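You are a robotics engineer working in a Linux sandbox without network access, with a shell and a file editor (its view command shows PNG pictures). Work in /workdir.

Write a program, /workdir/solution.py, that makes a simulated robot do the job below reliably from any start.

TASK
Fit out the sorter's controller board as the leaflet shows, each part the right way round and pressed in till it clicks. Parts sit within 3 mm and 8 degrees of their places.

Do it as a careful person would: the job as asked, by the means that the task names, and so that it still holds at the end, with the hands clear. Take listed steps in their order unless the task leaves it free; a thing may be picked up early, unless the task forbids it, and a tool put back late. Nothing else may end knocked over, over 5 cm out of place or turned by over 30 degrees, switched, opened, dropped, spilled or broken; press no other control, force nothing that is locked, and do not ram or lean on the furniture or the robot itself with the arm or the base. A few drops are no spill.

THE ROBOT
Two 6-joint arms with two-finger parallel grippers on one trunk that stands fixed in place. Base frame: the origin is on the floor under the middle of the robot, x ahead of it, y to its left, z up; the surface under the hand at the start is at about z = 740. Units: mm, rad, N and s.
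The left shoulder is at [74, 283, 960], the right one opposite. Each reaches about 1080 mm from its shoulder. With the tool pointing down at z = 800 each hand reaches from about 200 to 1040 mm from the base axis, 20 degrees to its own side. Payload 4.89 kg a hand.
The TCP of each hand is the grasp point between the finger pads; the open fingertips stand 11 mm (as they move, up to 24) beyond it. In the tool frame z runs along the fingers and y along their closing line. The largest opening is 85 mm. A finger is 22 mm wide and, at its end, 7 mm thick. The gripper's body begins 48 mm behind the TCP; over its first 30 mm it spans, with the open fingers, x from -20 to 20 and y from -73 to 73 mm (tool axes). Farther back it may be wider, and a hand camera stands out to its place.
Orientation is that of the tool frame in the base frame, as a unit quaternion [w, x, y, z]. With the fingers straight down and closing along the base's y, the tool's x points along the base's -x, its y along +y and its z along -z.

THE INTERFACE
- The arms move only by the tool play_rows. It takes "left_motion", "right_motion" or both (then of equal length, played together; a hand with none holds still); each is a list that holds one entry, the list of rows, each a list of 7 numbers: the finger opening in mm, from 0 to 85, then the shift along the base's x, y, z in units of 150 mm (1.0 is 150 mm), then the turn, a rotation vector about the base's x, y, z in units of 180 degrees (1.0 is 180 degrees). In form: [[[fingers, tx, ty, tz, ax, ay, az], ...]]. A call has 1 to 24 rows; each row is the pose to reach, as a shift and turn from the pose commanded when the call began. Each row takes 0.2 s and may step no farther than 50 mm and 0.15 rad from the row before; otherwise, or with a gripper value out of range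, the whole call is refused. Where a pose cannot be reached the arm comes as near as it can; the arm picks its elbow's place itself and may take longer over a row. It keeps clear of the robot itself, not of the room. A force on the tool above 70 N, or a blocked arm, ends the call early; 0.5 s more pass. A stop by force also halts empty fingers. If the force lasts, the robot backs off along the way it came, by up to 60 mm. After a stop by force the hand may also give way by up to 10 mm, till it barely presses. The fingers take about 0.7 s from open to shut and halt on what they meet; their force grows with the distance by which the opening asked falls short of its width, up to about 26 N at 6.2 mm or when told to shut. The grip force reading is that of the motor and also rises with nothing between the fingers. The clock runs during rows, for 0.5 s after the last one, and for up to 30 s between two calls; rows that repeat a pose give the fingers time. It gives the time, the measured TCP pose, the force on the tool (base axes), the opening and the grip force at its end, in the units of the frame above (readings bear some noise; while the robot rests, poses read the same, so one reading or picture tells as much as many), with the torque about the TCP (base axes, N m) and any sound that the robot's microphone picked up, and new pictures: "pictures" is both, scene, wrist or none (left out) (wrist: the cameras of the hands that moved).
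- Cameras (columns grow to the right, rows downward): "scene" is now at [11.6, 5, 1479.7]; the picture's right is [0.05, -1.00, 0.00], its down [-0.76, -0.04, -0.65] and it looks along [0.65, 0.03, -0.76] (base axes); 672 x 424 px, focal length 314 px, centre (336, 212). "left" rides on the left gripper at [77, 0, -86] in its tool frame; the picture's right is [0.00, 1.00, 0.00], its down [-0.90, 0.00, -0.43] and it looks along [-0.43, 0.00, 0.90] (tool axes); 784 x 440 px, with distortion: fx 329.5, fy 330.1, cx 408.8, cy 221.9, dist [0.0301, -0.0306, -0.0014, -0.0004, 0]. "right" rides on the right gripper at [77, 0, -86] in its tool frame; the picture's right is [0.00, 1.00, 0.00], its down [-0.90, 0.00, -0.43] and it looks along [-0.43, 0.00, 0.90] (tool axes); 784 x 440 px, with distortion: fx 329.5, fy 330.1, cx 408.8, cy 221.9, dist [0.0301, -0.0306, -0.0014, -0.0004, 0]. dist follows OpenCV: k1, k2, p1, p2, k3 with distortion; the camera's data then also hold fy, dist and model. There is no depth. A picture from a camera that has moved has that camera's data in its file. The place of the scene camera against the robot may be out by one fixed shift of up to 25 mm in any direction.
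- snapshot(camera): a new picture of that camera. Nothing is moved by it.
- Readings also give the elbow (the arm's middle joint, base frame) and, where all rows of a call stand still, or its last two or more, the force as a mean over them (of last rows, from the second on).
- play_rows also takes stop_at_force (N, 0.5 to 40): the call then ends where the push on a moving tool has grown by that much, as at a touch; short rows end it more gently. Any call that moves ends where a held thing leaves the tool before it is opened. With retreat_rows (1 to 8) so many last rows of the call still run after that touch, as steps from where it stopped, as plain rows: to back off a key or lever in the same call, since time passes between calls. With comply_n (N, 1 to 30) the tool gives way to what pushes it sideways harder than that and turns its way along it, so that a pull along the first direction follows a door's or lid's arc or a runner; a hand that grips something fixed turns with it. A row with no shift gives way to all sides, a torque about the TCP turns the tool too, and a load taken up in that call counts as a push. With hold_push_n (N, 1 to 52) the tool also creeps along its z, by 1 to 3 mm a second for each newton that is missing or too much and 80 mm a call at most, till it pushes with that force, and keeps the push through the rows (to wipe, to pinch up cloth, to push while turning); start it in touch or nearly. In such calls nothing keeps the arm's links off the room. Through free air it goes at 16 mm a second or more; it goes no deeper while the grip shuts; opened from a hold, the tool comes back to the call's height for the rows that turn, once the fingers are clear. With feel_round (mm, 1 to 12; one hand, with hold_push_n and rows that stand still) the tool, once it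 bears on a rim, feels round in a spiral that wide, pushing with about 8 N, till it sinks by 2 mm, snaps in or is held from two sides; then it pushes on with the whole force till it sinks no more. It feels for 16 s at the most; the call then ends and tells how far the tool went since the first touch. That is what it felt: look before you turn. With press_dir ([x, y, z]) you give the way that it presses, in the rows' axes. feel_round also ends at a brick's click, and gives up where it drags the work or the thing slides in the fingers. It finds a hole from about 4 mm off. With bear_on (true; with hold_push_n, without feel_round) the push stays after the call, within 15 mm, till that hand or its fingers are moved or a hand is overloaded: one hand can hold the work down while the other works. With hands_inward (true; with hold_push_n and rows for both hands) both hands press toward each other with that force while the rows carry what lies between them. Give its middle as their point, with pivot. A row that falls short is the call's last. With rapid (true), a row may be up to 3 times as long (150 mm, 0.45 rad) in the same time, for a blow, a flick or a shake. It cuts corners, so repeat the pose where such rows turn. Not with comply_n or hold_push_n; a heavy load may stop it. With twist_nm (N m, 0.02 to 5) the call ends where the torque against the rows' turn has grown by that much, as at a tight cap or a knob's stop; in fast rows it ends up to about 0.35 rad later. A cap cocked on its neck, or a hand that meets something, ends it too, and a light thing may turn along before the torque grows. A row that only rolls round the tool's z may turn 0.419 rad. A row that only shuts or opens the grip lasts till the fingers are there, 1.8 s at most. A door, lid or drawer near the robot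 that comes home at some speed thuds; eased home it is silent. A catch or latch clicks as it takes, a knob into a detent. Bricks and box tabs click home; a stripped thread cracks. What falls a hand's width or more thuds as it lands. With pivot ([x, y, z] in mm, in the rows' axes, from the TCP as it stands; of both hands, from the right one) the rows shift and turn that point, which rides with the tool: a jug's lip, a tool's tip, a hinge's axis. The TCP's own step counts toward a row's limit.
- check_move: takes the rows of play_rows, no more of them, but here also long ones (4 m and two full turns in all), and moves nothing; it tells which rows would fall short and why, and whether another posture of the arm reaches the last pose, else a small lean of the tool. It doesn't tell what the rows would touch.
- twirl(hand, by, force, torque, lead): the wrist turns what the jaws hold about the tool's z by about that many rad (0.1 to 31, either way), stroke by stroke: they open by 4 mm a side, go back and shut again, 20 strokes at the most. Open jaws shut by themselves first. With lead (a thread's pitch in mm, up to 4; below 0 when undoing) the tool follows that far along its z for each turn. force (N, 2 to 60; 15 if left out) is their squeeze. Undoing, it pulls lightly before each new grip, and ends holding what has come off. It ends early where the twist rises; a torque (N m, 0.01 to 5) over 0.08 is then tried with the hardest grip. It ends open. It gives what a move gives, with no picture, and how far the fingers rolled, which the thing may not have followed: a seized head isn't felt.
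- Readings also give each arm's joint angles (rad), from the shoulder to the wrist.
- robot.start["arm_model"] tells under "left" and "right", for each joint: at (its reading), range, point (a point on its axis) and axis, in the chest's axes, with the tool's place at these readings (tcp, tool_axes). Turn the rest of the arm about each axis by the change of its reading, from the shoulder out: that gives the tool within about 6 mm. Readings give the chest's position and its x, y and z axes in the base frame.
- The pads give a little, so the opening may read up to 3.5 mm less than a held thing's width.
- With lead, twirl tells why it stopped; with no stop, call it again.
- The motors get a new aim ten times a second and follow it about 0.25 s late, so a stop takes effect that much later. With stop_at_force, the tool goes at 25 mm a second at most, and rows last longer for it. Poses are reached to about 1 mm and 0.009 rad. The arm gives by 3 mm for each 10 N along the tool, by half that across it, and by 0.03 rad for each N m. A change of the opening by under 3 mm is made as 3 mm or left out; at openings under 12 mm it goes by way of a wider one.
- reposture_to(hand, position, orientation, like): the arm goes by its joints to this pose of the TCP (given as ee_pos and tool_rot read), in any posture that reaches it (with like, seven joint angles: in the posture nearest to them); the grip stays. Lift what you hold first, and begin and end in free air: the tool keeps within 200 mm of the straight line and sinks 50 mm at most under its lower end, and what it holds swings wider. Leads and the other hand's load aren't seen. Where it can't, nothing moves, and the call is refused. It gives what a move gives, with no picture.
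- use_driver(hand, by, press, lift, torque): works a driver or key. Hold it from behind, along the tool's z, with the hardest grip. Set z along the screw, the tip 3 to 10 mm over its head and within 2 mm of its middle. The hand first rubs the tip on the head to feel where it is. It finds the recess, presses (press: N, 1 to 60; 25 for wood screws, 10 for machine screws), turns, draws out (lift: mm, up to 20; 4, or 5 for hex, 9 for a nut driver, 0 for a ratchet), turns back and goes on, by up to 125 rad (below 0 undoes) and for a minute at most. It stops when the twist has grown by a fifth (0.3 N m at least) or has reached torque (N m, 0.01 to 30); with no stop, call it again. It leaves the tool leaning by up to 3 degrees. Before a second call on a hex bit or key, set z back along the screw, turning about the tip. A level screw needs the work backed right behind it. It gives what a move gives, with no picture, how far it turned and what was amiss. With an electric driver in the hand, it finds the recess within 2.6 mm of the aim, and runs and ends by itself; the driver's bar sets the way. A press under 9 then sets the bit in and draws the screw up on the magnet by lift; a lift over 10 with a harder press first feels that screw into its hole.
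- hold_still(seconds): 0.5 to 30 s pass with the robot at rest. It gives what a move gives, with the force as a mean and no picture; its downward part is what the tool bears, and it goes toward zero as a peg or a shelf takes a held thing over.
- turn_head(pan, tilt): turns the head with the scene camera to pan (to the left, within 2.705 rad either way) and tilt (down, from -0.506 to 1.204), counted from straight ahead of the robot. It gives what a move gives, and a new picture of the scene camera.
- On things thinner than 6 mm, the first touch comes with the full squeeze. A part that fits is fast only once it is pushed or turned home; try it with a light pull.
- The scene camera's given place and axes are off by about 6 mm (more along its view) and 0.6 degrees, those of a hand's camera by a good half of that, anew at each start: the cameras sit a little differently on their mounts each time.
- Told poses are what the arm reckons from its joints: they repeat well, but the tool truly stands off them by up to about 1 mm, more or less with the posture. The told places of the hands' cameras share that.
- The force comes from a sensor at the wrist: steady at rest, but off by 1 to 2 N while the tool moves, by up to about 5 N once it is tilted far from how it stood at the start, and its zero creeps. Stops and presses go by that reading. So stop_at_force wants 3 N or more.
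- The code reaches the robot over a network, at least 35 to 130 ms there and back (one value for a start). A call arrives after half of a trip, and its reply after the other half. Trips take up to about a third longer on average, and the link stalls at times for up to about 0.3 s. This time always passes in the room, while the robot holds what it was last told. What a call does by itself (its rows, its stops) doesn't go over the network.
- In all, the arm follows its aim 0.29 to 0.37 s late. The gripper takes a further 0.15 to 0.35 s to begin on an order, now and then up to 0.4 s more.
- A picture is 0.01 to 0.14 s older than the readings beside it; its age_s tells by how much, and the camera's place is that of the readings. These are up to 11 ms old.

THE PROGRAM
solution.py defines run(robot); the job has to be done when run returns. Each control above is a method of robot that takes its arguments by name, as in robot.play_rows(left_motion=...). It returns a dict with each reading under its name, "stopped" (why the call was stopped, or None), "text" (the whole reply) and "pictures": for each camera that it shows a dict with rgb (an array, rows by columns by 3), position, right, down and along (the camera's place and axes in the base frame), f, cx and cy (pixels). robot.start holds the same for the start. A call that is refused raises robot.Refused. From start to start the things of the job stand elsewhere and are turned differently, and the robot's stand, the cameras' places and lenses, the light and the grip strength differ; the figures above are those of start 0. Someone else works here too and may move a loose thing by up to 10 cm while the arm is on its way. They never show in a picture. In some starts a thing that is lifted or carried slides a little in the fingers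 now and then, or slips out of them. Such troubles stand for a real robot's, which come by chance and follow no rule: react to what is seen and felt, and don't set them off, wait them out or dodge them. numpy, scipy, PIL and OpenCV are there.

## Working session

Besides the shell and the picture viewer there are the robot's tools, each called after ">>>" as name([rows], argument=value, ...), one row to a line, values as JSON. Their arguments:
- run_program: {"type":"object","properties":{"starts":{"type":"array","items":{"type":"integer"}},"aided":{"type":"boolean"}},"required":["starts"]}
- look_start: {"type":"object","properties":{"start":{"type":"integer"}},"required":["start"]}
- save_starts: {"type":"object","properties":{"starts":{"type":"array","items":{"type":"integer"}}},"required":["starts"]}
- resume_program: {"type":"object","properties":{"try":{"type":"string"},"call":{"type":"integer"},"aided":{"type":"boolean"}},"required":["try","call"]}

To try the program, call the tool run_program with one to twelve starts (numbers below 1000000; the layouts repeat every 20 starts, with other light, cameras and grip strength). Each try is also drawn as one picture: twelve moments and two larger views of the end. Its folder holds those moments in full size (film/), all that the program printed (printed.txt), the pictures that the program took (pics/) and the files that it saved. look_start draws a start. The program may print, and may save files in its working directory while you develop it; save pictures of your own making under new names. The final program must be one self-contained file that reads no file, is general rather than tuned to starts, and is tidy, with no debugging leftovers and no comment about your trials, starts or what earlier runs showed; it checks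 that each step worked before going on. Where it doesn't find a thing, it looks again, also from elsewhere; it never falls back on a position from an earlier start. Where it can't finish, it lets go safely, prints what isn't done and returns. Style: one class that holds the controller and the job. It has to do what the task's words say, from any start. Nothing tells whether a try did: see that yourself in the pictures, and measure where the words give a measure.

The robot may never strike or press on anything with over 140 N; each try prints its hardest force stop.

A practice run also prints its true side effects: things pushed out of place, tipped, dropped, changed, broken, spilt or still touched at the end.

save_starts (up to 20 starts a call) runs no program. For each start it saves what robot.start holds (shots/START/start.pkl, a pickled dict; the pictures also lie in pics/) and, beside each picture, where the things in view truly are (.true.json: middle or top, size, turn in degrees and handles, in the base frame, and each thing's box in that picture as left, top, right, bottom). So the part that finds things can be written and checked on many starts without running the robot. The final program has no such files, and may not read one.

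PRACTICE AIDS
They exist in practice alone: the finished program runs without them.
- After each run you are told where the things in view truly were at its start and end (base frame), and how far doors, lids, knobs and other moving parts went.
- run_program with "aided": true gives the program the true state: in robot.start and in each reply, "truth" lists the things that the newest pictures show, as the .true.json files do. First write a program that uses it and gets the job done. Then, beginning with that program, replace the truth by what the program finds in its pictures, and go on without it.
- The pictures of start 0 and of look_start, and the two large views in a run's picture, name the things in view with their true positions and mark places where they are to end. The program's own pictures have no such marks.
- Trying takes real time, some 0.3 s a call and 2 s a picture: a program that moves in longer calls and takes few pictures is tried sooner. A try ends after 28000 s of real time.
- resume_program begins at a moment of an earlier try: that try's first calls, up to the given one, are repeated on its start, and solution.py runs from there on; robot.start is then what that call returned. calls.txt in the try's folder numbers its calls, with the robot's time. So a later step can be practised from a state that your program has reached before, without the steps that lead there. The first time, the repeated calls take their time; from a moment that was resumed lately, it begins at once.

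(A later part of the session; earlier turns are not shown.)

```bash
cd /workdir; cat src/b_models.py src/c_kit.py
```

```text
# ---------------------------------------------------------------- the kit

PIN, KNOB_RISE = 7.0, 1.0
TABLE, HOLDER_TOP, BOARD_TOP, SOCKET_TOP = -8.0, 10.0, 12.6, 21.6


def relay(colour):
    return [box(0, 0, 23.8, 19.8, 0, 22.9, colour),
            box(-6, 0, 1.2, 6.1, -PIN, 0, 'steel'), box(5, 0, 6.3, 1.2, -PIN, 0, 'steel')]


def fuse(colour):
    return [box(0, 0, 19, 4.4, 0, 12.4, colour), box(0, 0, 20, 6, 12.4, 15, colour)] \
        + [box(x, 0, 5.2, 1.3, -PIN, 0, 'steel') for x in (-5.5, 5.5)]


def plug(ways):
    width, places = 5.08 * ways, 5.08 * (np.arange(ways) - (ways - 1) / 2)
    return [box(0, -1.5, width, 13, 0, 16, 'green'), keyed(0, 0, width - 1.4, 7, 2.4, -PIN, 0, 'green')] \
        + [box(x, -7.95, 3.3, 0.25, 4, 8.4, 'hole') for x in places] \
        + [rod(x, 0.5, 3.2, 15.9, 16.3, 'steel', 10) for x in places]


def module(colour, width, depth, row, back, front):
    """A small circuit board on a long and a short row of pins."""
    return [box(0, 0, width, depth, 7, 8.6, colour)] \
        + [box(0, y, n + 0.7, 2.8, 0, 7, 'black') for y, n in ((row, back), (-row, front))] \
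        + [box(0, y, n, 2.1, -PIN, 0, 'brass') for y, n in ((row, back), (-row, front))]


SOLIDS = {
    'display': module('white', 40, 29, 11, 18, 6) + [box(0, 0, 34, 17, 8.6, 10.5, 'steel')],
    'processor': module('navy', 54, 26, 10, 44, 34)
    + [box(11.5, 0, 19, 14.2, 8.6, 11.8, 'steel'), box(-23.5, 0, 7, 8, 8.6, 11.7, 'steel'),
       box(-8.8, 0, 7.8, 7.8, 8.6, 10.1, 'black')],
    'driver': module('red', 22, 20, 7.5, 18, 12) + [box(0, 0, 13.7, 11, 8.6, 11.2, 'steel')]
    + [box(3.1 * i, 0, 1.3, 11, 11.2, 21, 'steel') for i in range(-2, 3)],
    'blue relay': relay('blue'), 'orange relay': relay('orange'),
    'yellow fuse': fuse('yellow'), 'red fuse': fuse('red'), 'purple fuse': fuse('purple'),
    'short plug': plug(3), 'medium plug': plug(4), 'long plug': plug(5),
    'knob': [rod(0, 0, 20, 0, 16, 'white', 24), rod(0, 0, 7, -0.1, 0.1, 'hole')],
    'buzzer': [rod(0, 0, 17.6, 0, 13, 'black', 24), rod(0, 0, 5, -PIN, 0, 'brass')],
}
SHAPES = {name: make_shape(solids, 1.0) for name, solids in SOLIDS.items()}

# The leaflet's steps, in their order: each part and where it goes on the board.
PLACES = [('display', -22, 2), ('processor', -90, 2),
          ('driver', 30, 2), ('driver', 72, 2),
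          ('blue relay', -104, 52), ('orange relay', -62, 52), ('blue relay', -20, 52), ('orange relay', 22, 52),
          ('yellow fuse', 110, 60), ('red fuse', 110, 28), ('purple fuse', 110, -4),
          ('short plug', -104, -50), ('long plug', -60, -50), ('short plug', -14, -50), ('medium plug', 30, -50),
          ('knob', 92, -50), ('buzzer', 66, 52)]
FOOTPRINTS = {'display': (26, 30), 'processor': (52, 28), 'driver': (25, 23), 'relay': (26, 22), 'fuse': (24, 10),
              'short plug': (19.4, 13), 'medium plug': (24.4, 13), 'long plug': (29.4, 13),
              'knob': (14, 14), 'buzzer': (16, 16)}
HOLDERS = [('relay', -305, 85, 0), ('relay', -245, 85, 90), ('relay', -185, 85, 0), ('driver', -305, 10, 90),
           ('display', -205, 10, 0), ('fuse', -305, -65, 0), ('short plug', -245, -65, 0),
           ('medium plug', -185, -65, 90), ('buzzer', 185, 85, 0), ('relay', 245, 85, 0), ('driver', 305, 85, 0),
           ('processor', 200, 10, 0), ('long plug', 295, 10, 0), ('fuse', 185, -65, 0),
           ('short plug', 245, -65, 90), ('fuse', 305, -65, 90)]


def footprint(name):
    return FOOTPRINTS.get(name) or FOOTPRINTS[name.split()[-1]]


def slots(name, x, y):
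    """The openings in a socket's top: each is its pin with some play."""
    found = []
    for outline, z0, _, _ in SOLIDS[name]:
        if z0 < 0:
            middle, half = (outline.max(0) + outline.min(0)) / 2, np.ptp(outline, axis=0) / 2
            wide = middle + (outline - middle) * (half + 0.65) / half
            found.append(prism(wide + (x, y), SOCKET_TOP - 0.1, SOCKET_TOP + 0.12, 'hole'))
    return found


MAT = box(3, 25, 683, 287, TABLE, 0, 'mat')
PLATE = box(0, 0, 268, 168, 0, BOARD_TOP - 1.6, 'steel')
CAPACITORS = [rod(x, y, 6, BOARD_TOP, 18.5, 'navy') for x, y in ((56.5, -41.5), (56.5, -53.5), (116, -34))]
HOLDER_SOLIDS = [box(x, y, *np.add(footprint(name), 6)[::-1 if turned else 1], 0, HOLDER_TOP, 'pink')
                 for name, x, y, turned in HOLDERS]
BOARD_SOLIDS = [box(0, 0, 260, 160, BOARD_TOP - 1.6, BOARD_TOP, 'board')] \
    + [box(x, y, *footprint(name), BOARD_TOP, SOCKET_TOP,
           'green' if 'plug' in name else 'steel' if name == 'knob' else 'black') for name, x, y in PLACES] \
    + [rod(x, y, 6, SOCKET_TOP, SOCKET_TOP + 9, 'steel') for name, x, y in PLACES if name == 'knob']
SLOT_SOLIDS = [solid for place in PLACES for solid in slots(*place)]
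BOARD = make_shape(BOARD_SOLIDS + SLOT_SOLIDS, 2.0)
LEAFLET = make_shape([box(-62, 20, 430, 40, 0, 310)], 15.0)
LEAFLET_POSE = shift(0, 178, TABLE) @ turn('x', -30)


# ---------------------------------------------------------------- the arms and hands

HANDS = ('left', 'right')
OTHER = {'left': 'right', 'right': 'left'}
SIDE = {'left': 1, 'right': -1}
PAD_WIDTH, PAD_THICKNESS, PAD_LENGTH = 22.0, 7.0, 37.5
LONGEST_STRETCH, LARGEST_ROLL = 805.0, 168.0


def tip_depth(gap):
    """How far the fingertips stand beyond the TCP at that opening."""
    return math.sqrt(57.5 ** 2 - (gap / 2 - 5.5) ** 2) - 33.3


def finger_solids(gap):
    tip, solids = tip_depth(gap), []
    for side in (-1, 1):
        solids += [box(0, side * (gap + PAD_THICKNESS) / 2, PAD_WIDTH, PAD_THICKNESS, tip - PAD_LENGTH, tip),
                   box(0, side * (gap / 2 + 10.5), 16, 7, tip - 45, tip - 9),
                   box(0, side * (gap / 2 + 7.5), 40, 15, tip - 75, tip - PAD_LENGTH),
                   box(0, side * (gap / 2 + 24), 30, 18, tip - 80, tip - 43)]
    return solids


@functools.lru_cache(maxsize=None)
def finger_shape(gap):
    return make_shape(finger_solids(gap), 2.5)


WRIST = make_shape([box(0, 0, 76, 130, -110, -48), box(77, 0, 60, 50, -130, -62), rod(0, 0, 95, -300, -110)], 25.0)


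def posture(hand, pose):
    """For a tool pose in the base frame: how far the arm is stretched, its last joint's angle in degrees, and
    the sine of the angle that keeps its wrist from locking up."""
    axis = pose[:3, 2]
    wrist = pose[:3, 3] - 242.2 * axis - (60, SIDE[hand] * 420, 960)
    heading = math.atan2(wrist[1], wrist[0]) + SIDE[hand] * math.asin(min(1, 134 / math.hypot(*wrist[:2])))
    ahead = np.array([math.cos(heading), math.sin(heading), 0])
    link = np.cross((-ahead[1], ahead[0], 0), axis)
    knuckle = wrist + 100 * unit(link)
    roll = math.atan2(pose[:3, 0] @ np.cross(axis, link), pose[:3, 0] @ link)
    return math.hypot(knuckle @ ahead, knuckle[2]), math.degrees(roll), np.linalg.norm(link)


def reaches(hand, pose):
    stretch, roll, bend = posture(hand, pose)
    return 250 < stretch < LONGEST_STRETCH and abs(roll) < LARGEST_ROLL and bend > 0.3


def glide(hand, start, end, step):
    """The rows from start to end: a straight line, turning the way that the last joint allows."""
    rolls = [posture(hand, pose)[1] for pose in (start, end)]
    lean = swing(start[:3, 2], end[:3, 2])
    length, degrees = apart(start, end)
    count = max(1, math.ceil(length / step), math.ceil(degrees / 8.2))
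    while True:
        track = [start]
        for share in np.arange(1, count) / count:
            pose = frame(Rotation.from_rotvec(share * lean).as_matrix() @ start[:3, :3],
                         start[:3, 3] + share * (end[:3, 3] - start[:3, 3]))
            track.append(pose @ turn('z', rolls[0] + share * (rolls[1] - rolls[0]) - posture(hand, pose)[1]))
        track.append(end)
        widest = max(apart(a, b)[1] for a, b in zip(track, track[1:]))
        if widest < 8.4 or count > 150:
            return track[1:]
        count = max(count + 1, int(count * widest / 8.4))


# ---------------------------------------------------------------- finding the kit

PAINT = {'table': (75, 125, 105), 'mat': (140, 145, 160), 'pink': (215, 170, 180), 'board': (35, 110, 60),
         'black': (45, 45, 48), 'green': (80, 165, 90), 'steel': (190, 190, 190), 'hole': (20, 25, 20)}


def plane_points(half, grain):
    x, y = np.meshgrid(*(np.arange(-h, h + grain / 2, grain) for h in half))
    return np.stack([x, y, 0 * x], -1)


def contrast(rgb, shown):
    """Local contrast of brightness and colour, which light and lens leave much the same."""
    r, g, b = np.moveaxis(np.log(rgb.astype(np.float32) + 20), -1, 0)
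    layers = np.dstack([(r + g + b) / 4, g - r, g - b]) * shown[..., None]
    return (layers - blurred(layers, 12) / (blurred(shown, 12)[..., None] + 1e-3)) * shown[..., None]


def draw_kit(eye, half, grain):
    """The kit as seen from eye, laid out in the plane of its board."""
    size = plane_points(half, grain).shape[:2]
    drawing = np.full((*size, 3), PAINT['table'], np.uint8)
    for outline, z0, z1, colour in [MAT] + HOLDER_SOLIDS + BOARD.solids:
        ends = [eye[:2] + (outline - eye[:2]) * (eye[2] - BOARD_TOP) / (eye[2] - z) for z in (z0, z1)]
        for points, shade in ((np.vstack(ends), 0.6), (ends[1], 1.0)):
            hull = cv2.convexHull(np.round((points + half) / grain * 16).astype(np.int32))
            cv2.fillConvexPoly(drawing, hull, [shade * c for c in PAINT[colour]], cv2.LINE_AA, 4)
    return contrast(drawing, np.ones(size, bool))


def match_kit(view, guess, half, play, grain, turns, lifts):
    """Slide a drawing of the kit over the picture; gives the kit's pose and how well it fits."""
    drawing = draw_kit(apply(inverse(guess), view.pose[:3, 3]), half, grain)
    grid = plane_points(np.add(half, play), grain) + (0, 0, BOARD_TOP)
    best = (guess, -1.0)
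    for degrees, lift in itertools.product(turns, lifts):
        pose = guess @ shift(0, 0, lift) @ turn('z', degrees)
        seen = contrast(*sample(view, apply(pose, grid)))
        _, score, _, (u, v) = cv2.minMaxLoc(cv2.matchTemplate(seen, drawing, cv2.TM_CCORR_NORMED))
        if score > best[1]:
            best = (pose @ shift(u * grain - play, v * grain - play, 0), score)
    return best


def sight_board(view, guess, play):
    """The kit's pose from one close picture of its board, and the share of its edges found."""
    pose, _ = match_kit(view, guess, (160, 104), play, 2, (-4, -2, 0, 2, 4), range(-24, 25, 8))
    pose, _ = match_kit(view, pose, (160, 104), 5, 1, (-1, 0, 1), range(-6, 7, 2))
    return fit_edges(BOARD, pose, [view], (4, 3, 3, 2, 2, 1.5), (5, 5, 5, 0.02, 0.02, 0.02))


def solve_mount(sightings, mount):
    """Where a camera truly sits on its hand, and where the kit stands as that arm reckons.

    Each sighting is the tool's pose and the kit's pose in the camera's axes."""
    kit = sightings[0][0] @ mount @ sightings[0][1]
    noise = np.array([0.12, 0.12, 0.2, 0.0015, 0.0015, 0.001])
    slack = np.repeat([6.0, 0.01, 30.0, 0.05], 3)

    def misfit(x):
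        errors = [step_of(inverse(tool @ mount @ nudge(x[:6]) @ seen) @ kit @ nudge(x[6:])) for tool, seen in sightings]
        return np.r_[(errors / noise).ravel(), x / slack]

    x = least_squares(misfit, np.zeros(12), x_scale=slack).x
    return mount @ nudge(x[:6]), kit @ nudge(x[6:])
```

```bash
cd /workdir; cat src/d_parts.py
```

```text
# ---------------------------------------------------------------- finding the parts

# Each colour's hue in degrees, and the saturation at which it begins.
HUES = {'red': (32, 0.36), 'orange': (61, 0.3), 'brass': (76, 0.27), 'yellow': (83, 0.25), 'green': (165, 0.31),
        'blue': (242, 0.3), 'navy': (251, 0.27), 'purple': (314, 0.2)}
COLOURS = [*HUES, 'white', 'black', 'hole', 'steel', 'print']
MAT_TONE = (-0.067, -0.1)
SLANTS, EDGE_WORTH = 8, 4.0
LIKELY, SURE = 0.25, 0.55
FIXED_SOLIDS = [MAT, PLATE] + HOLDER_SOLIDS + BOARD_SOLIDS + CAPACITORS
REGION = np.array([600, 380])
SIGHTLINES = unit(np.array([v for v in itertools.product(range(-5, 6), repeat=3) if np.abs(v).max() == 5], np.float32))


def tones(rgb, tint):
    """Red against green, yellow against blue, and brightness, on a scale that shadows don't stretch."""
    r, g, b = np.moveaxis(np.log(rgb.astype(np.float32) + 10), -1, 0)
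    return (r - g) / 2 ** 0.5 - float(tint[0]), (r + g - 2 * b) / 6 ** 0.5 - float(tint[1]), (r + g + b) / 3


def measure_tint(views):
    """A camera's colour cast, from how the bare mat looks in its pictures."""
    grid = plane_points((330, 110), 4) + (0, 25, 0)
    bare = distance(make_body([PLATE] + HOLDER_SOLIDS), grid + (0, 0, 5)) > 10
    seen = np.vstack([rgb[shown & bare] for rgb, shown in (sample(view, grid) for view in views)])
    return np.median(tones(seen, MAT_TONE)[:2], axis=1)


def likeness(tone, level, colour):
    """From -1 to 1, how much each pixel looks like that colour; level is the brightness of the ground."""
    a, b, light = tone
    if colour in HUES:
        hue, least = math.radians(HUES[colour][0]), HUES[colour][1]
        along, across = a * math.cos(hue) + b * math.sin(hue), b * math.cos(hue) - a * math.sin(hue)
        doubt = np.clip(level - light - 0.4, 0, 0.6)
        return np.clip(np.minimum((along - least) / 0.08, (0.08 + 0.15 * along - abs(across)) / 0.05), doubt - 1, 1)
    vivid, light = np.hypot(a, b), light - level
    if colour == 'white':
        return np.clip(np.minimum((light - 0.12) / 0.12, (0.15 - np.hypot(a - 0.01, b - 0.04)) / 0.04), -1, 1)
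    if colour == 'steel':
        unlike_mat = (np.hypot(a - MAT_TONE[0], b - MAT_TONE[1]) - 0.09) / 0.08
        stands_out = np.clip(np.maximum(np.maximum(light - 0.2, -light - 0.3) / 0.15, unlike_mat), -0.15, 0.7)
        return np.clip(np.minimum(stands_out, (0.16 - vivid) / 0.05), -1, 1)
    return np.clip(np.minimum((-light - 0.55) / 0.2, (0.3 - vivid) / 0.08 if colour == 'black' else 1), -1, 1)


@functools.lru_cache(maxsize=None)
def height_map(bare):
    """How high the kit stands at each millimetre of the table, with or without its holders."""
    heights = np.full(2 * REGION[::-1] + 1, TABLE, np.float32)
    for outline, _, top, _ in sorted(FIXED_SOLIDS, key=lambda solid: solid[2]):
        if not bare or top != HOLDER_TOP:
            cv2.fillConvexPoly(heights, np.round(outline + REGION).astype(np.int32), top)
    return cv2.erode(heights, np.ones((3, 3), np.uint8))


def headroom(shape, poses):
    """How far a part at each of these poses is above what bears it."""
    points = np.vstack([shape.corners, shape.points[::4]])
    x, y, z = np.moveaxis(poses[:, :3, :3] @ points.T + poses[:, :3, 3:], 1, 0).astype(np.float32)
    ground = [cv2.remap(height_map(bare), x + int(REGION[0]), y + int(REGION[1]), cv2.INTER_NEAREST,
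                        borderMode=cv2.BORDER_REPLICATE) for bare in (False, True)]
    return (z - np.where(points[:, 2] < 0, ground[1], ground[0])).min(1)


def is_round(name):
    return name in ('knob', 'buzzer')


@functools.lru_cache(maxsize=None)
def rests(name):
    """The directions, in a part's own axes, that point up when it lies or stands still on a flat top."""
    shape, found = SHAPES[name], [np.array([0, 0, 1.0])]
    planes = ConvexHull(shape.corners - shape.middle).equations
    for *normal, offset in planes:
        up = -np.array(normal)
        if is_round(name) and abs(up[2]) < 0.99:
            up = np.array([0, 1.0, 0])
        steady = (planes[:, :3] @ (-offset * np.array(normal)) + planes[:, 3]).max() < 0.15
        if steady and max(up @ known for known in found) < 0.95:
            found.append(up)
    return np.array(found)


@functools.lru_cache(maxsize=None)
def model_of(name):
    """A part's surface and edge points, and how much each of them shows along each line of sight."""
    pitch = 3.0 if np.ptp(SHAPES[name].corners) > 28 else 2.4
    shape = make_shape(SOLIDS[name], pitch)
    points, normals, areas, colours = skin(shape, pitch)
    colours[(colours == 'white') & (normals[:, 2] == 0)] = 'steel'
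    if 'relay' in name:
        colours[(normals[:, 2] > 0) & (np.abs(points[:, :2]) < (9, 6)).all(1)] = 'print'
    weights = np.zeros((len(SIGHTLINES), len(points) + len(shape.points)), np.float32)
    for row, line in zip(weights, SIGHTLINES):
        eye = shape.middle + 200 * line
        index = np.flatnonzero(normals @ line > -0.12)
        index = index[np.isinf(cast(shape, points[index] + 0.05 * normals[index], eye + 40 * normals[index]))]
        row[index] = areas[index]
        index = visible(shape, eye)
        row[len(points) + index] = EDGE_WORTH * shape.lengths[index] * np.linalg.norm(np.cross(shape.tangents[index], line), axis=1)
    every = np.vstack([points, shape.points])
    return SimpleNamespace(points=np.c_[every, np.ones(len(every))].T.astype(np.float32), weights=weights,
                           normals=normals.T.astype(np.float32), tangents=shape.tangents.T.astype(np.float32),
                           layers=np.array([SLANTS + COLOURS.index(colour) for colour in colours], np.float32))


def make_patch(view, target, half=46.0):
    """The piece of a picture around target, as a camera aimed straight at it would show it.

    Its layers tell where there are edges of each slant and where there is each colour, blurred and sharp."""
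    eye = view.pose[:3, 3]
    far = float(np.linalg.norm(target - eye))
    pose = frame(Rotation.from_rotvec(swing(view.pose[:3, 2], target - eye)).as_matrix() @ view.pose[:3, :3], eye)
    grain = max(far / view.focal[0], 0.5)
    grid = apply(pose, plane_points([round(half / grain) * grain] * 2, grain) + (0, 0, far))
    rgb, shown = sample(view, grid)
    depth = np.where(shown, np.float32(1e4), np.float32(0))
    for body, place in view.blockers:
        back = inverse(place)
        share = cast(body, apply(back, eye), apply(back, 1.5 * grid[::2, ::2].reshape(-1, 3) - 0.5 * eye))
        share = share.reshape(grid[::2, ::2].shape[:2]).repeat(2, 0).repeat(2, 1)[:len(grid), :len(grid)]
        depth = np.minimum(depth, 1.5 * far * share)
    tone = tones(blurred(rgb, 0.5), view.tint)
    level = float(np.median(tone[2][shown])) if shown.any() else 0.0
    smooth = blurred(np.dstack(tone) * (1.2, 1.2, 1.0), 0.6)
    gx, gy = (cv2.Scharr(smooth, cv2.CV_32F, 1 - k, k) / 32 for k in (0, 1))
    slopes = [np.linalg.norm(gy * math.cos(a) - gx * math.sin(a), axis=2) for a in np.arange(SLANTS) * math.pi / SLANTS]
    edges = [np.maximum(slopes[k] - slopes[k - SLANTS // 2] - 0.008, 0) for k in range(SLANTS)]
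    edges = [edge / (edge + 0.04) for edge in edges]
    colours = [likeness(tone, level, colour) for colour in COLOURS[:-1]]
    colours.append(np.clip(3 * blurred(np.max(edges, axis=0), 1.2 / grain) - 0.4, -1, 1))
    layers = [np.vstack([blurred(cv2.dilate(edge, np.ones((size, size), np.uint8)), sigma) - 0.3 for edge in edges]
                        + [blurred(colour, sigma) for colour in colours]) for size, sigma in ((3, 1.0 / grain), (1, 0.5))]
    return SimpleNamespace(view=view, back=inverse(pose), focal=far / grain, size=len(grid), layers=layers,
                           depth=depth.astype(np.float32), worth=min(1.0, 180 / far))


def rate(name, poses, patches, sharp):
    """How well the pictures bear out a part at each of these poses, and the most that they could."""
    model, scores, most = model_of(name), 0, 0
    count = len(model.layers)
    for patch in patches:
        local = (patch.back @ poses)[:, :3].astype(np.float32)
        line = -unit(np.einsum('nji,nj->ni', local[:, :, :3], local @ np.float32([*SHAPES[name].middle, 1])))
        weights = model.weights[(line @ SIGHTLINES.T).argmax(1)]
        weights[:, :count] *= np.maximum(line @ model.normals, 0)
        x, y, z = (local[:, k] @ model.points for k in range(3))
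        u, v = (np.clip(a * np.float32(patch.focal) / z + (patch.size - 1) / 2, 0, patch.size - 1) for a in (x, y))
        weights *= cv2.remap(patch.depth, u, v, cv2.INTER_NEAREST) > z - 2.5
        slant = np.arctan2(local[:, 1, :3] @ model.tangents, local[:, 0, :3] @ model.tangents)
        v[:, :count] += patch.size * model.layers
        v[:, count:] += patch.size * (np.rint(slant * (SLANTS / math.pi)).astype(np.int16) % SLANTS)
        scores += patch.worth * np.einsum('nm,nm->n', weights, cv2.remap(patch.layers[sharp], u, v, cv2.INTER_LINEAR))
        most += patch.worth * (weights[:, :count].sum(1) + 0.4 * weights[:, count:].sum(1))
    return scores, most


def settle(name, seeds, judge, spread, rounds=9, keep=32):
    """Improve the best seeds by random steps about the part's middle, dropping the worse ones as it goes.

    spread is the first steps' size along and about the part's axes. Gives the poses that are left, best first."""
    rng, centred = np.random.default_rng(0), shift(*SHAPES[name].middle)
    poses, scores = seeds, judge(seeds, False)
    for k in range(rounds):
        chosen = []
        for i in np.argsort(-scores)[:600]:
            if all(np.trace(poses[i, :3, :3].T @ poses[j, :3, :3]) < 2.9 for j in chosen):
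                chosen.append(i)
                if len(chosen) >= max(3, keep * 0.7 ** k):
                    break
        poses, sharp = poses[chosen], k >= rounds - 4
        steps = rng.normal(size=(len(poses), 24 + 6 * k, 6)) * spread * 0.8 ** k
        steps = np.concatenate([steps, -steps], 1)
        tried = judge((poses[:, None] @ centred @ nudge(steps.reshape(-1, 6)).reshape(len(poses), -1, 4, 4)
                       @ inverse(centred)).reshape(-1, 4, 4), sharp).reshape(len(poses), -1)
        best = np.take_along_axis(steps, np.argsort(-tried)[:, :6, None], 1)
        poses = poses @ centred @ nudge(best.mean(1)) @ inverse(centred)
        scores = judge(poses, sharp)
    order = np.argsort(-scores)
    return poses[order], scores[order]


def resting_poses(name, spot):
    """Poses in which a part could lie about that spot."""
    shape = SHAPES[name]
    lying = np.array([turn('z', yaw) @ nudge([0, 0, 0, *(swing(up, (0, 0, 1)) if up[2] > -0.99 else (math.pi, 0, 0))])
                      @ shift(*-shape.middle) for up in rests(name) for yaw in range(0, 360, 15)])
    poses = np.vstack([shift(spot[0] + x, spot[1] + y, 0) @ lying
                       for x, y in itertools.product(range(-10, 11, 5), repeat=2) if math.hypot(x, y) < 12])
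    poses[:, 2, 3] -= headroom(shape, poses)
    held = [shift(x, y, HOLDER_TOP) @ turn('z', turned + flip) for kind, x, y, turned in HOLDERS for flip in (0, 180)
            if kind in name and math.dist((x, y), spot[:2]) < 20]
    return np.vstack([poses, *(pose[None] for pose in held)])


def look_alikes(name, pose):
    """The poses in which a part's main block fills about the same room."""
    core = shift(*corners_of(SOLIDS[name][0]).mean(0))
    return np.array([pose @ core @ frame(rot) @ inverse(core) for rot in Rotation.create_group('O').as_matrix()])


def judged(name, pose, patches, slack):
    """A part at about that pose, brought onto the pictures' edges, with how well they bear it out."""
    pose, share = fit_edges(SHAPES[name], pose, [patch.view for patch in patches], (2, 1.5, 1.5), slack)
    score, most = (value[0] for value in rate(name, pose[None], patches, True))
    return SimpleNamespace(name=name, pose=pose, score=score / sum(patch.worth for patch in patches),
                           quality=math.sqrt(max(score, 0) / (most + 1) * share))


def middle_of(part):
    return apply(part.pose, SHAPES[part.name].middle)


def overlap(a, b):
    """Whether two parts would lie well within each other."""
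    return any((distance(SHAPES[p.name], apply(inverse(p.pose) @ q.pose, SHAPES[q.name].points)) < -0.7).mean() > 0.08
               for p, q in ((a, b), (b, a))) or math.dist(middle_of(a), middle_of(b)) < 9


def find_lying(name, spot, patches):
    """The part as it best fits the pictures of a spot on the table, or None if it is clearly not there."""
    def judge(poses, sharp):
        room = headroom(SHAPES[name], poses)
        lean = np.arccos(np.clip((poses[:, 2, :3] @ rests(name).T).max(1), -1, 1))
        scores, most = rate(name, poses, patches, sharp)
        return scores - 0.03 * most * (np.clip(-room - 1, 0, 8) + np.clip(room - 1.2, 0, 2) + np.minimum(lean / 0.17, 1))

    seeds = resting_poses(name, spot)
    scores, most = rate(name, seeds, patches[:3], False)
    if scores.max() < 0.1 * most.mean():
        return None
    poses, _ = settle(name, seeds[np.argsort(-scores)[:600]], judge, np.repeat([2.2, 0.17], 3), 7, 40)
    poses, _ = settle(name, np.vstack([poses, look_alikes(name, poses[0])]), judge, np.repeat([0.8, 0.07], 3), 6, 16)
    return judged(name, poses[0], patches, np.repeat([1.0, 0.05], 3))


def find_held(name, guess, tool, views, flips):
    """A part that is held in the tool at about that pose; with flips, it may be another way round."""
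    core, closing = corners_of(SOLIDS[name][0]), tool[:3, 1]
    patches = [make_patch(view, apply(guess, SHAPES[name].middle)) for view in views]

    def width(poses):
        return np.ptp(closing @ poses[:, :3, :3] @ core.T, axis=1)

    def judge(poses, sharp):
        skew = np.arccos(np.clip(np.abs(closing @ poses[:, :3, :3]).max(1), 0, 1))
        aside = (poses[:, :3] @ (*core.mean(0), 1) - tool[:3, 3]) @ closing
        turned = poses[:, :3, 2] @ guess[:3, 2] < 0.7
        scores, most = rate(name, poses, patches, sharp)
        return scores - most * (0.01 * ((skew / 0.06) ** 2 + aside ** 2) + 0.05 * turned)

    ways = look_alikes(name, guess) if flips else guess[None]
    ways = ways[np.abs(width(ways) - width(guess[None])) < 1.5]
    centred = frame(tool[:3, :3], apply(guess, core.mean(0)))
    slides = centred @ nudge([(x, 0, z, 0, math.radians(degrees), 0) for x, z, degrees in
                              itertools.product(range(-6, 7, 2), range(-6, 7, 2), range(-24, 25, 8))]) @ inverse(centred)
    poses, _ = settle(name, (slides[:, None] @ ways).reshape(-1, 4, 4), judge, np.repeat([1.2, 0.06], 3), 8, 12)
    return judged(name, poses[0], patches, np.repeat([1.0, 0.04], 3))


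def sign_of(name):
    """How a part is spotted: by which colours, how high over the ground and on a patch of what size."""
    signs = {'display': (('white',), 16, 10), 'processor': (('navy',), 17, 10), 'driver': (('red', 'brass'), 12, 6),
             'relay': (None, 13, 6), 'fuse': (None, 5, 4), 'plug': (None, 9, 4), 'knob': (None, 15, 4), 'buzzer': (None, 17, 4)}
    colours, height, size = signs[name.split()[-1]]
    return colours or (SOLIDS[name][0][3],), height, size


def spots_of(sign, views, centre, half):
    """Where, within half of centre, the pictures agree on such a sign; the clearest first."""
    colours, height, size = sign
    grid = plane_points(np.add(half, (20, 20)), 2) + (centre[0], centre[1], 0)
    cells = np.clip(np.round(grid[..., :2]).astype(int), -REGION, REGION) + REGION
    grid[..., 2] = blurred(height_map(True)[cells[..., 1], cells[..., 0]], 4) + height
    total, count = 0, 0.3
    for view in views:
        rgb, shown = sample(view, grid)
        tone = tones(rgb, view.tint)
        level = blurred(tone[2] * shown, 12) / (blurred(shown, 12) + 1e-3)
        weight = shown * np.minimum(1, 300 / np.linalg.norm(grid - view.pose[:3, 3], axis=2)) ** 3
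        total = total + weight * np.max([0 * level] + [likeness(tone, level, colour) for colour in colours], axis=0)
        count = count + weight
    peak = blurred(total / count, size / 2) - blurred(total / count, size * 1.3)
    tops = (peak > 0.05) & (peak == cv2.dilate(peak, np.ones((11, 11), np.uint8))) \
        & (np.abs(grid[..., :2] - centre[:2]) < half).all(2)
    return grid[tops][np.argsort(-peak[tops])]


def patches_at(spot, views, count=4):
    """Patches of a spot from the nearest few views that show it."""
    near = [solid for solid in FIXED_SOLIDS if np.linalg.norm(solid[0].mean(0) - spot[:2]) < 60 + np.ptp(solid[0]) / 2]
    around = spot + 12 * np.vstack([np.eye(3), -np.eye(3)])
    views = sorted((view for view in views if shows(view, around).sum() > 4),
                   key=lambda view: np.linalg.norm(view.pose[:3, 3] - spot))
    return [make_patch(past(view, [(make_body(near), np.eye(4))] if near else []), spot) for view in views[:count]]


def find_parts(wanted, views, centre, half, tries):
    """All that looks like one of the wanted parts within half of centre, the likeliest first."""
    found = []
    for sign in dict.fromkeys(map(sign_of, wanted)):
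        names, seen = [name for name in wanted if sign_of(name) == sign], []
        for spot in spots_of(sign, views, centre, half)[:tries + len(names)]:
            if sum(part.quality > SURE for part in seen) >= len(names):
                break
            if any(math.dist(spot[:2], middle_of(part)[:2]) < 11 and part.quality > SURE for part in seen):
                continue
            patches = patches_at(spot, views)
            fits = [find_lying(name, spot, patches) for name in dict.fromkeys(names) if len(patches) > 1]
            seen += sorted(filter(None, fits), key=lambda part: part.score)[-1:]
        found += seen
    kept = []
    for part in sorted(found, key=lambda part: -part.score * part.quality):
        possible = headroom(SHAPES[part.name], part.pose[None])[0] > -5 and not any(overlap(part, other) for other in kept)
        if part.quality > LIKELY and possible:
            kept.append(part)
    return sorted(kept, key=lambda part: -part.quality)


def height_in_socket(name, seat, views):
    """How high a part stands over its seat, and how well the pictures bear out that it is there."""
    heights = np.arange(-2, 10, 0.5)
    scores, most = rate(name, np.array([seat @ shift(0, 0, z) for z in heights]),
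                        [make_patch(view, apply(seat, SHAPES[name].middle)) for view in views], True)
    return heights[scores.argmax()], scores.max() / (most.max() + 1)
```

```bash
cd /workdir; cat src/e_plan.py; cat dev/q1.py; cat dev/dbg.py; cat dev/build.py
```

```text
# ---------------------------------------------------------------- planning the grips

TOP = turn('y', 180)
LEAST_CONTACT, FINGER_ROOM = 10.0, 1.5
PLAYS = ((5.0, 0.0), (2.6, 0.5))
FINGERS = make_shape(finger_solids(0), 2.0).points - (0, 0, tip_depth(0))
FINGERS = FINGERS[FINGERS[:, 2] > -47]


def twins(name):
    """The turns about its upright axis that leave a part the same."""
    return [turn('z', degrees) for degrees in range(0, 360, 15 if is_round(name) else 180 if 'fuse' in name else 360)]


@functools.lru_cache(maxsize=None)
def fine_skin(name):
    return skin(SHAPES[name], 1.0)[:3]


def grips_along(name, closing, approach, offsets):
    """Grips on a part that close and come in along these of its directions, at every depth and at these offsets aside.

    A grip's tips is the fingertips' pose in the part's frame; its hold grows with what the pads get to touch."""
    points, normals, areas = fine_skin(name)
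    rot, middle = np.array([np.cross(closing, approach), closing, approach]).T, SHAPES[name].middle
    x, y, z = ((points - middle) @ rot).T
    depths, grips = np.arange(z.min() + 3, z.max() + 2, 0.6 if np.ptp(z) < 12 else 1.0), []
    for offset in offsets:
        cover = np.clip(PAD_WIDTH / 2 - 0.3 - abs(x - offset), 0, 1) * np.clip(depths[:, None] - 0.3 - z, 0, 1)
        ends, touched, centres = [], [], []
        for side in (-1, 1):
            ends.append(np.where(cover > 0, side * y, -99).max(1))
            touch = cover * areas * np.maximum(side * normals @ closing, 0) ** 4 \
                * np.exp(np.minimum(side * y - ends[-1][:, None], 0) / 1.2)
            touched.append(touch.sum(1) + 1e-6)
            centres.append(touch @ np.c_[x, z] / touched[-1][:, None])
        contact = np.minimum(*touched) * np.exp(-(np.subtract(*centres) ** 2).sum(1) / 25)
        centre, width = (ends[1] - ends[0]) / 2, ends[0] + ends[1]
        swept = (abs(x - offset) < PAD_WIDTH / 2 + 1.5) & (z < depths[:, None] + 1.5)
        span = 2 * np.where(swept, abs(y - centre[:, None]), 0).max(1)
        grips += [SimpleNamespace(tips=frame(rot, middle + rot @ (offset, centre[i], depths[i])), width=width[i], span=span[i],
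                                  hold=math.log(min(contact[i], 150)) + 0.001 * contact[i] - 0.01 * abs(offset))
                  for i in np.flatnonzero((contact > LEAST_CONTACT) & (span < width + 2.5) & (span < 65))]
    return grips


def tool_of(grip):
    """The tool's pose in the part's frame."""
    return grip.tips @ shift(0, 0, -tip_depth(grip.width))


def both_ways(grip):
    """The grip with the hand's camera on the one side and on the other."""
    return [grip, changed(grip, tips=grip.tips @ turn('z', 180))]


def finger_points(poses, gaps):
    """Points on the lower fingers, for fingertips at these poses and openings."""
    points = FINGERS + np.sign(FINGERS) * (0, 0.5, 0) * np.reshape(gaps, (-1, 1, 1))
    return (points @ poses[:, :3, :3].transpose(0, 2, 1) + poses[:, None, :3, 3]).astype(np.float32)


def make_terrain(things, centre):
    """How high these things, each solids at a pose, stand around centre: with a narrow berth and with a wide one."""
    origin, heights = np.round(centre[:2]) - 90, np.full((181, 181), TABLE, np.float32)
    blocks = [apply(pose, corners_of(solid)) for solids, pose in things for solid in solids]
    for corners in sorted(blocks, key=lambda corners: corners[:, 2].max()):
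        hull = cv2.convexHull(np.round((corners[:, :2] - origin) * 16).astype(np.int32))
        cv2.fillConvexPoly(heights, hull, float(corners[:, 2].max()), cv2.LINE_8, 4)
    return SimpleNamespace(origin=origin.astype(np.float32),
                           heights=[cv2.dilate(heights, np.ones((size, size), np.uint8)) for size in (3, 7)])


def with_room(grips, pose, terrain, least):
    """Those grips on a part at pose that stay that far above the terrain, each with the opening that there is room for."""
    if not grips:
        return []
    poses, spans = pose @ np.array([grip.tips for grip in grips]), np.array([grip.span for grip in grips])

    def room(gaps, berth):
        points = finger_points(poses, gaps)
        ground = cv2.remap(terrain.heights[berth], points[..., :2] - terrain.origin, None, cv2.INTER_NEAREST,
                           borderMode=cv2.BORDER_REPLICATE)
        return (points[..., 2] - ground).min(1)

    shut, kept = room(spans, 0), {}
    for play, cost in PLAYS[::-1]:
        gaps = np.maximum(spans + 2 * play, 12.5)
        narrow, wide = np.minimum(shut, room(gaps, 0)), room(gaps, 1)
        for i in np.flatnonzero(narrow >= least):
            hold = grips[i].hold - cost - 0.4 * (wide[i] < least) - 0.15 * (narrow[i] < 1.5)
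            if i not in kept or hold > kept[i].hold:
                kept[i] = changed(grips[i], gap=gaps[i], room=narrow[i], hold=hold)
    return sorted(kept.values(), key=lambda grip: -grip.hold)


def picking_grips(name, pose, terrain):
    """The grips by which a part at pose can be lifted, coming from about straight above; the best first."""
    down, grips = -pose[2, :3], []
    axes = [twin[:3, 0] for twin in twins(name)[:12]] if is_round(name) else list(np.eye(3)[:2])
    for closing in axes + [np.eye(3)[2]]:
        if abs(closing @ down) > (0.14 if is_round(name) and abs(down[2]) < 0.7 else 0.75):
            continue
        straight = unit(down - closing * (closing @ down))
        for degrees in (0, -15, 15, -30, 30):
            approach = Rotation.from_rotvec(closing * math.radians(degrees)).apply(straight)
            lean = math.degrees(math.acos(min(1, approach @ down)))
            grips += [changed(grip, hold=grip.hold - 0.015 * lean)
                      for grip in grips_along(name, closing, approach, np.arange(-16.5, 17, 3 if is_round(name) else 1.5))]
    return with_room(grips, pose, terrain, 0.4)


@functools.lru_cache(maxsize=None)
def top_grips(name):
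    """The grips from a part's top, by which it can be pressed in."""
    grips = []
    for across, degrees in itertools.product((0, 90), (0, -15, 15, -28, 28)):
        rot = (turn('z', across) @ TOP @ turn('y', degrees))[:3, :3]
        grips += [changed(grip, hold=grip.hold - 0.025 * abs(degrees) - across / 150)
                  for grip in grips_along(name, rot[:, 1], rot[:, 2], (0,))]
    return grips


@functools.lru_cache(maxsize=None)
def hand_shape(gap):
    return make_shape(finger_solids(gap) + WRIST.solids, 6.0)


def fingers_clear(first, grips):
    """For each of these grips, whether its fingers keep off those of a first one on the same part, shut or open."""
    poses, clear = inverse(first.tips) @ np.array([grip.tips for grip in grips]), True
    for own, theirs in ((first.width, 'gap'), (first.width, 'width'), (first.width + 8, 'width')):
        points = finger_points(poses, [getattr(grip, theirs) for grip in grips]) + np.float32([0, 0, tip_depth(own)])
        clear &= distance(finger_shape(round(own)), points).min(1) > FINGER_ROOM
    return clear


def hands_clear(first, second):
    """Whether two hands with these grips on one part keep well off each other."""
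    rooms = []
    for a, b in ((first, second), (second, first)):
        points = hand_shape(round(b.width + 8)).points
        points = apply(inverse(tool_of(a)) @ tool_of(b), points[points[:, 2] < -25])
        rooms.append(distance(hand_shape(round(a.width + 8)), points).min())
    return min(rooms) > 8 and first.tips[:3, 2] @ second.tips[:3, 2] < 0.35


def meeting_turn(giver, give, take):
    """How a part is turned for a handover, so that the hands come at it from their own sides and from above."""
    a, b = give.tips[:3, 2], take.tips[:3, 2]
    across, down = unit(a - b), unit(a + b + 0.02 * give.tips[:3, 1])
    down = unit(down - across * (down @ across))
    x, z = SIDE[giver] * across, -down
    return frame(np.array([x, np.cross(z, x), z]))


def alike(a, b):
    """Whether two grips come in the same way."""
    return np.allclose(a.tips[:3, :3], b.tips[:3, :3], atol=0.01)


def deepest(grips):
    """Of the grips that differ in depth alone, the first."""
    first = {}
    for grip in grips:
        first.setdefault((*np.round(grip.tips[:3, :3], 2).ravel(), round(grip.tips[:3, 0] @ grip.tips[:3, 3], 1)), grip)
    return list(first.values())


def few(grips):
    """The grips that come in as the first one does that closes the same way."""
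    first = {}
    return [grip for grip in grips if alike(grip, first.setdefault(tuple(np.round(grip.tips[:3, 1])), grip))]
from core import *
import time,collections
C=collections.Counter()
for s in map(int,sys.argv[1:]) if (sys:=__import__('sys')) else 0:
    A,_,P,K=pickle.load(open(f'A{s}.pkl','rb'))
    f=BoardFitter.__new__(BoardFitter); f.kit=K; f.board=np.eye(4); f.felt=[]; f.done=set(); f.held={}
    f.loose=[]
    for p in sorted(P,key=lambda p:-p.score*p.quality):
        if not any(overlap(p,o) for o in f.loose): f.loose.append(p)
    for i,(n,_,_) in enumerate(PLACES):
        c=[p for p in f.loose if p.name==n]
        if c:
            p=c[0]; t0=time.time()
            try:
                pl=f.plan(p,i); g=pl.grip; lean=np.degrees(np.arccos(-(pl.pose@g.tips)[2,2])); C[pl.way]+=1
                odd=pl.way=='lay down' or lean>20 or g.hold<2.3 or g.gap-g.span<6 or (pl.take and pl.take.hold<3.6)
                if odd or s==3: print(s,n,np.round(middle_of(p)),pl.way,pl.hand,'h%.1f lean%.0f gap%.0f room%.1f'%(g.hold,lean,g.gap,g.room),np.round(g.tips[:3,3],1),'cam%.0f'%g.tips[2,0],pl.take and ('%.1f'%pl.take.hold,np.round(pl.take.tips[:3,3],1),np.round(pl.take.tips[:3,1])),'%.1fs'%(time.time()-t0))
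            except GiveUp as e: print(s,n,np.round(middle_of(p)),e)
            f.loose=[q for q in f.loose if q is not p]
        f.done.add(i)
print(C)
import pickle
np.set_printoptions(suppress=True,linewidth=200)
_N=[0]
def dbg(*a):
    with open('log.txt','a') as f: print(*a,file=f)
def show(tag,views,parts,spot=None):
    _N[0]+=1; ims=[]
    for v in views:
        c=middle_of(parts[0]) if parts else spot; half=40 if parts and parts[0].name in('processor','display') else 27; size=150
        uv=project(v,np.array(c,float)); h=half*v.focal[0]/apply(inverse(v.pose),c)[2]
        M=np.array([[size/2/h,0,size/2-uv[0]*size/2/h],[0,size/2/h,size/2-uv[1]*size/2/h]])
        im=cv2.warpAffine(v.rgb,M,(size,size),flags=cv2.INTER_CUBIC); im=(255*(im/max(60,np.percentile(im,98))).clip(0,1)**.7).astype(np.uint8)
        for p in parts:
            sh=SHAPES[p.name]; i=visible(sh,apply(inverse(p.pose),v.pose[:3,3])); pts=apply(p.pose,sh.points[i]); pts=pts[shows(v,pts)]
            for u,w in np.round(project(v,pts)@M[:,:2].T+M[:,2]).astype(int):
                if 0<=u<size and 0<=w<size: im[w,u]=(255,255,0)
        cv2.putText(im,f'{_N[0]} {tag}',(2,10),0,.38,(255,0,255)); ims.append(im)
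    cv2.imwrite(f'd{_N[0]:03d}_{tag}.png',np.hstack(ims)[...,::-1]); dbg(f'      [{_N[0]}]')
    pickle.dump(([dict(vars(v),rgb=cv2.imencode('.png',v.rgb)[1],free=cv2.imencode('.png',v.free)[1],blockers=[(b.solids,P) for b,P in v.blockers]) for v in views],parts,spot),open(f'd{_N[0]:03d}_{tag}.pkl','wb'))
import glob,sys,re
src=''.join(open(f).read() for f in sorted(glob.glob('/workdir/src/?_*.py')))
dbg=open('/workdir/dev/dbg.py').read()
open('/workdir/dev/core.py','w').write(src+'\n\n'+dbg)
if len(sys.argv)>1:
    if sys.argv[1]=='final': out=''.join(l for l in src.splitlines(True) if '# DBG' not in l)
    else: out=src+'\n\n'+dbg+('' if sys.argv[1]=='debug' else '\n\n'+open('/workdir/dev/'+sys.argv[1]).read())
    open('/workdir/solution.py','w').write(out)
```

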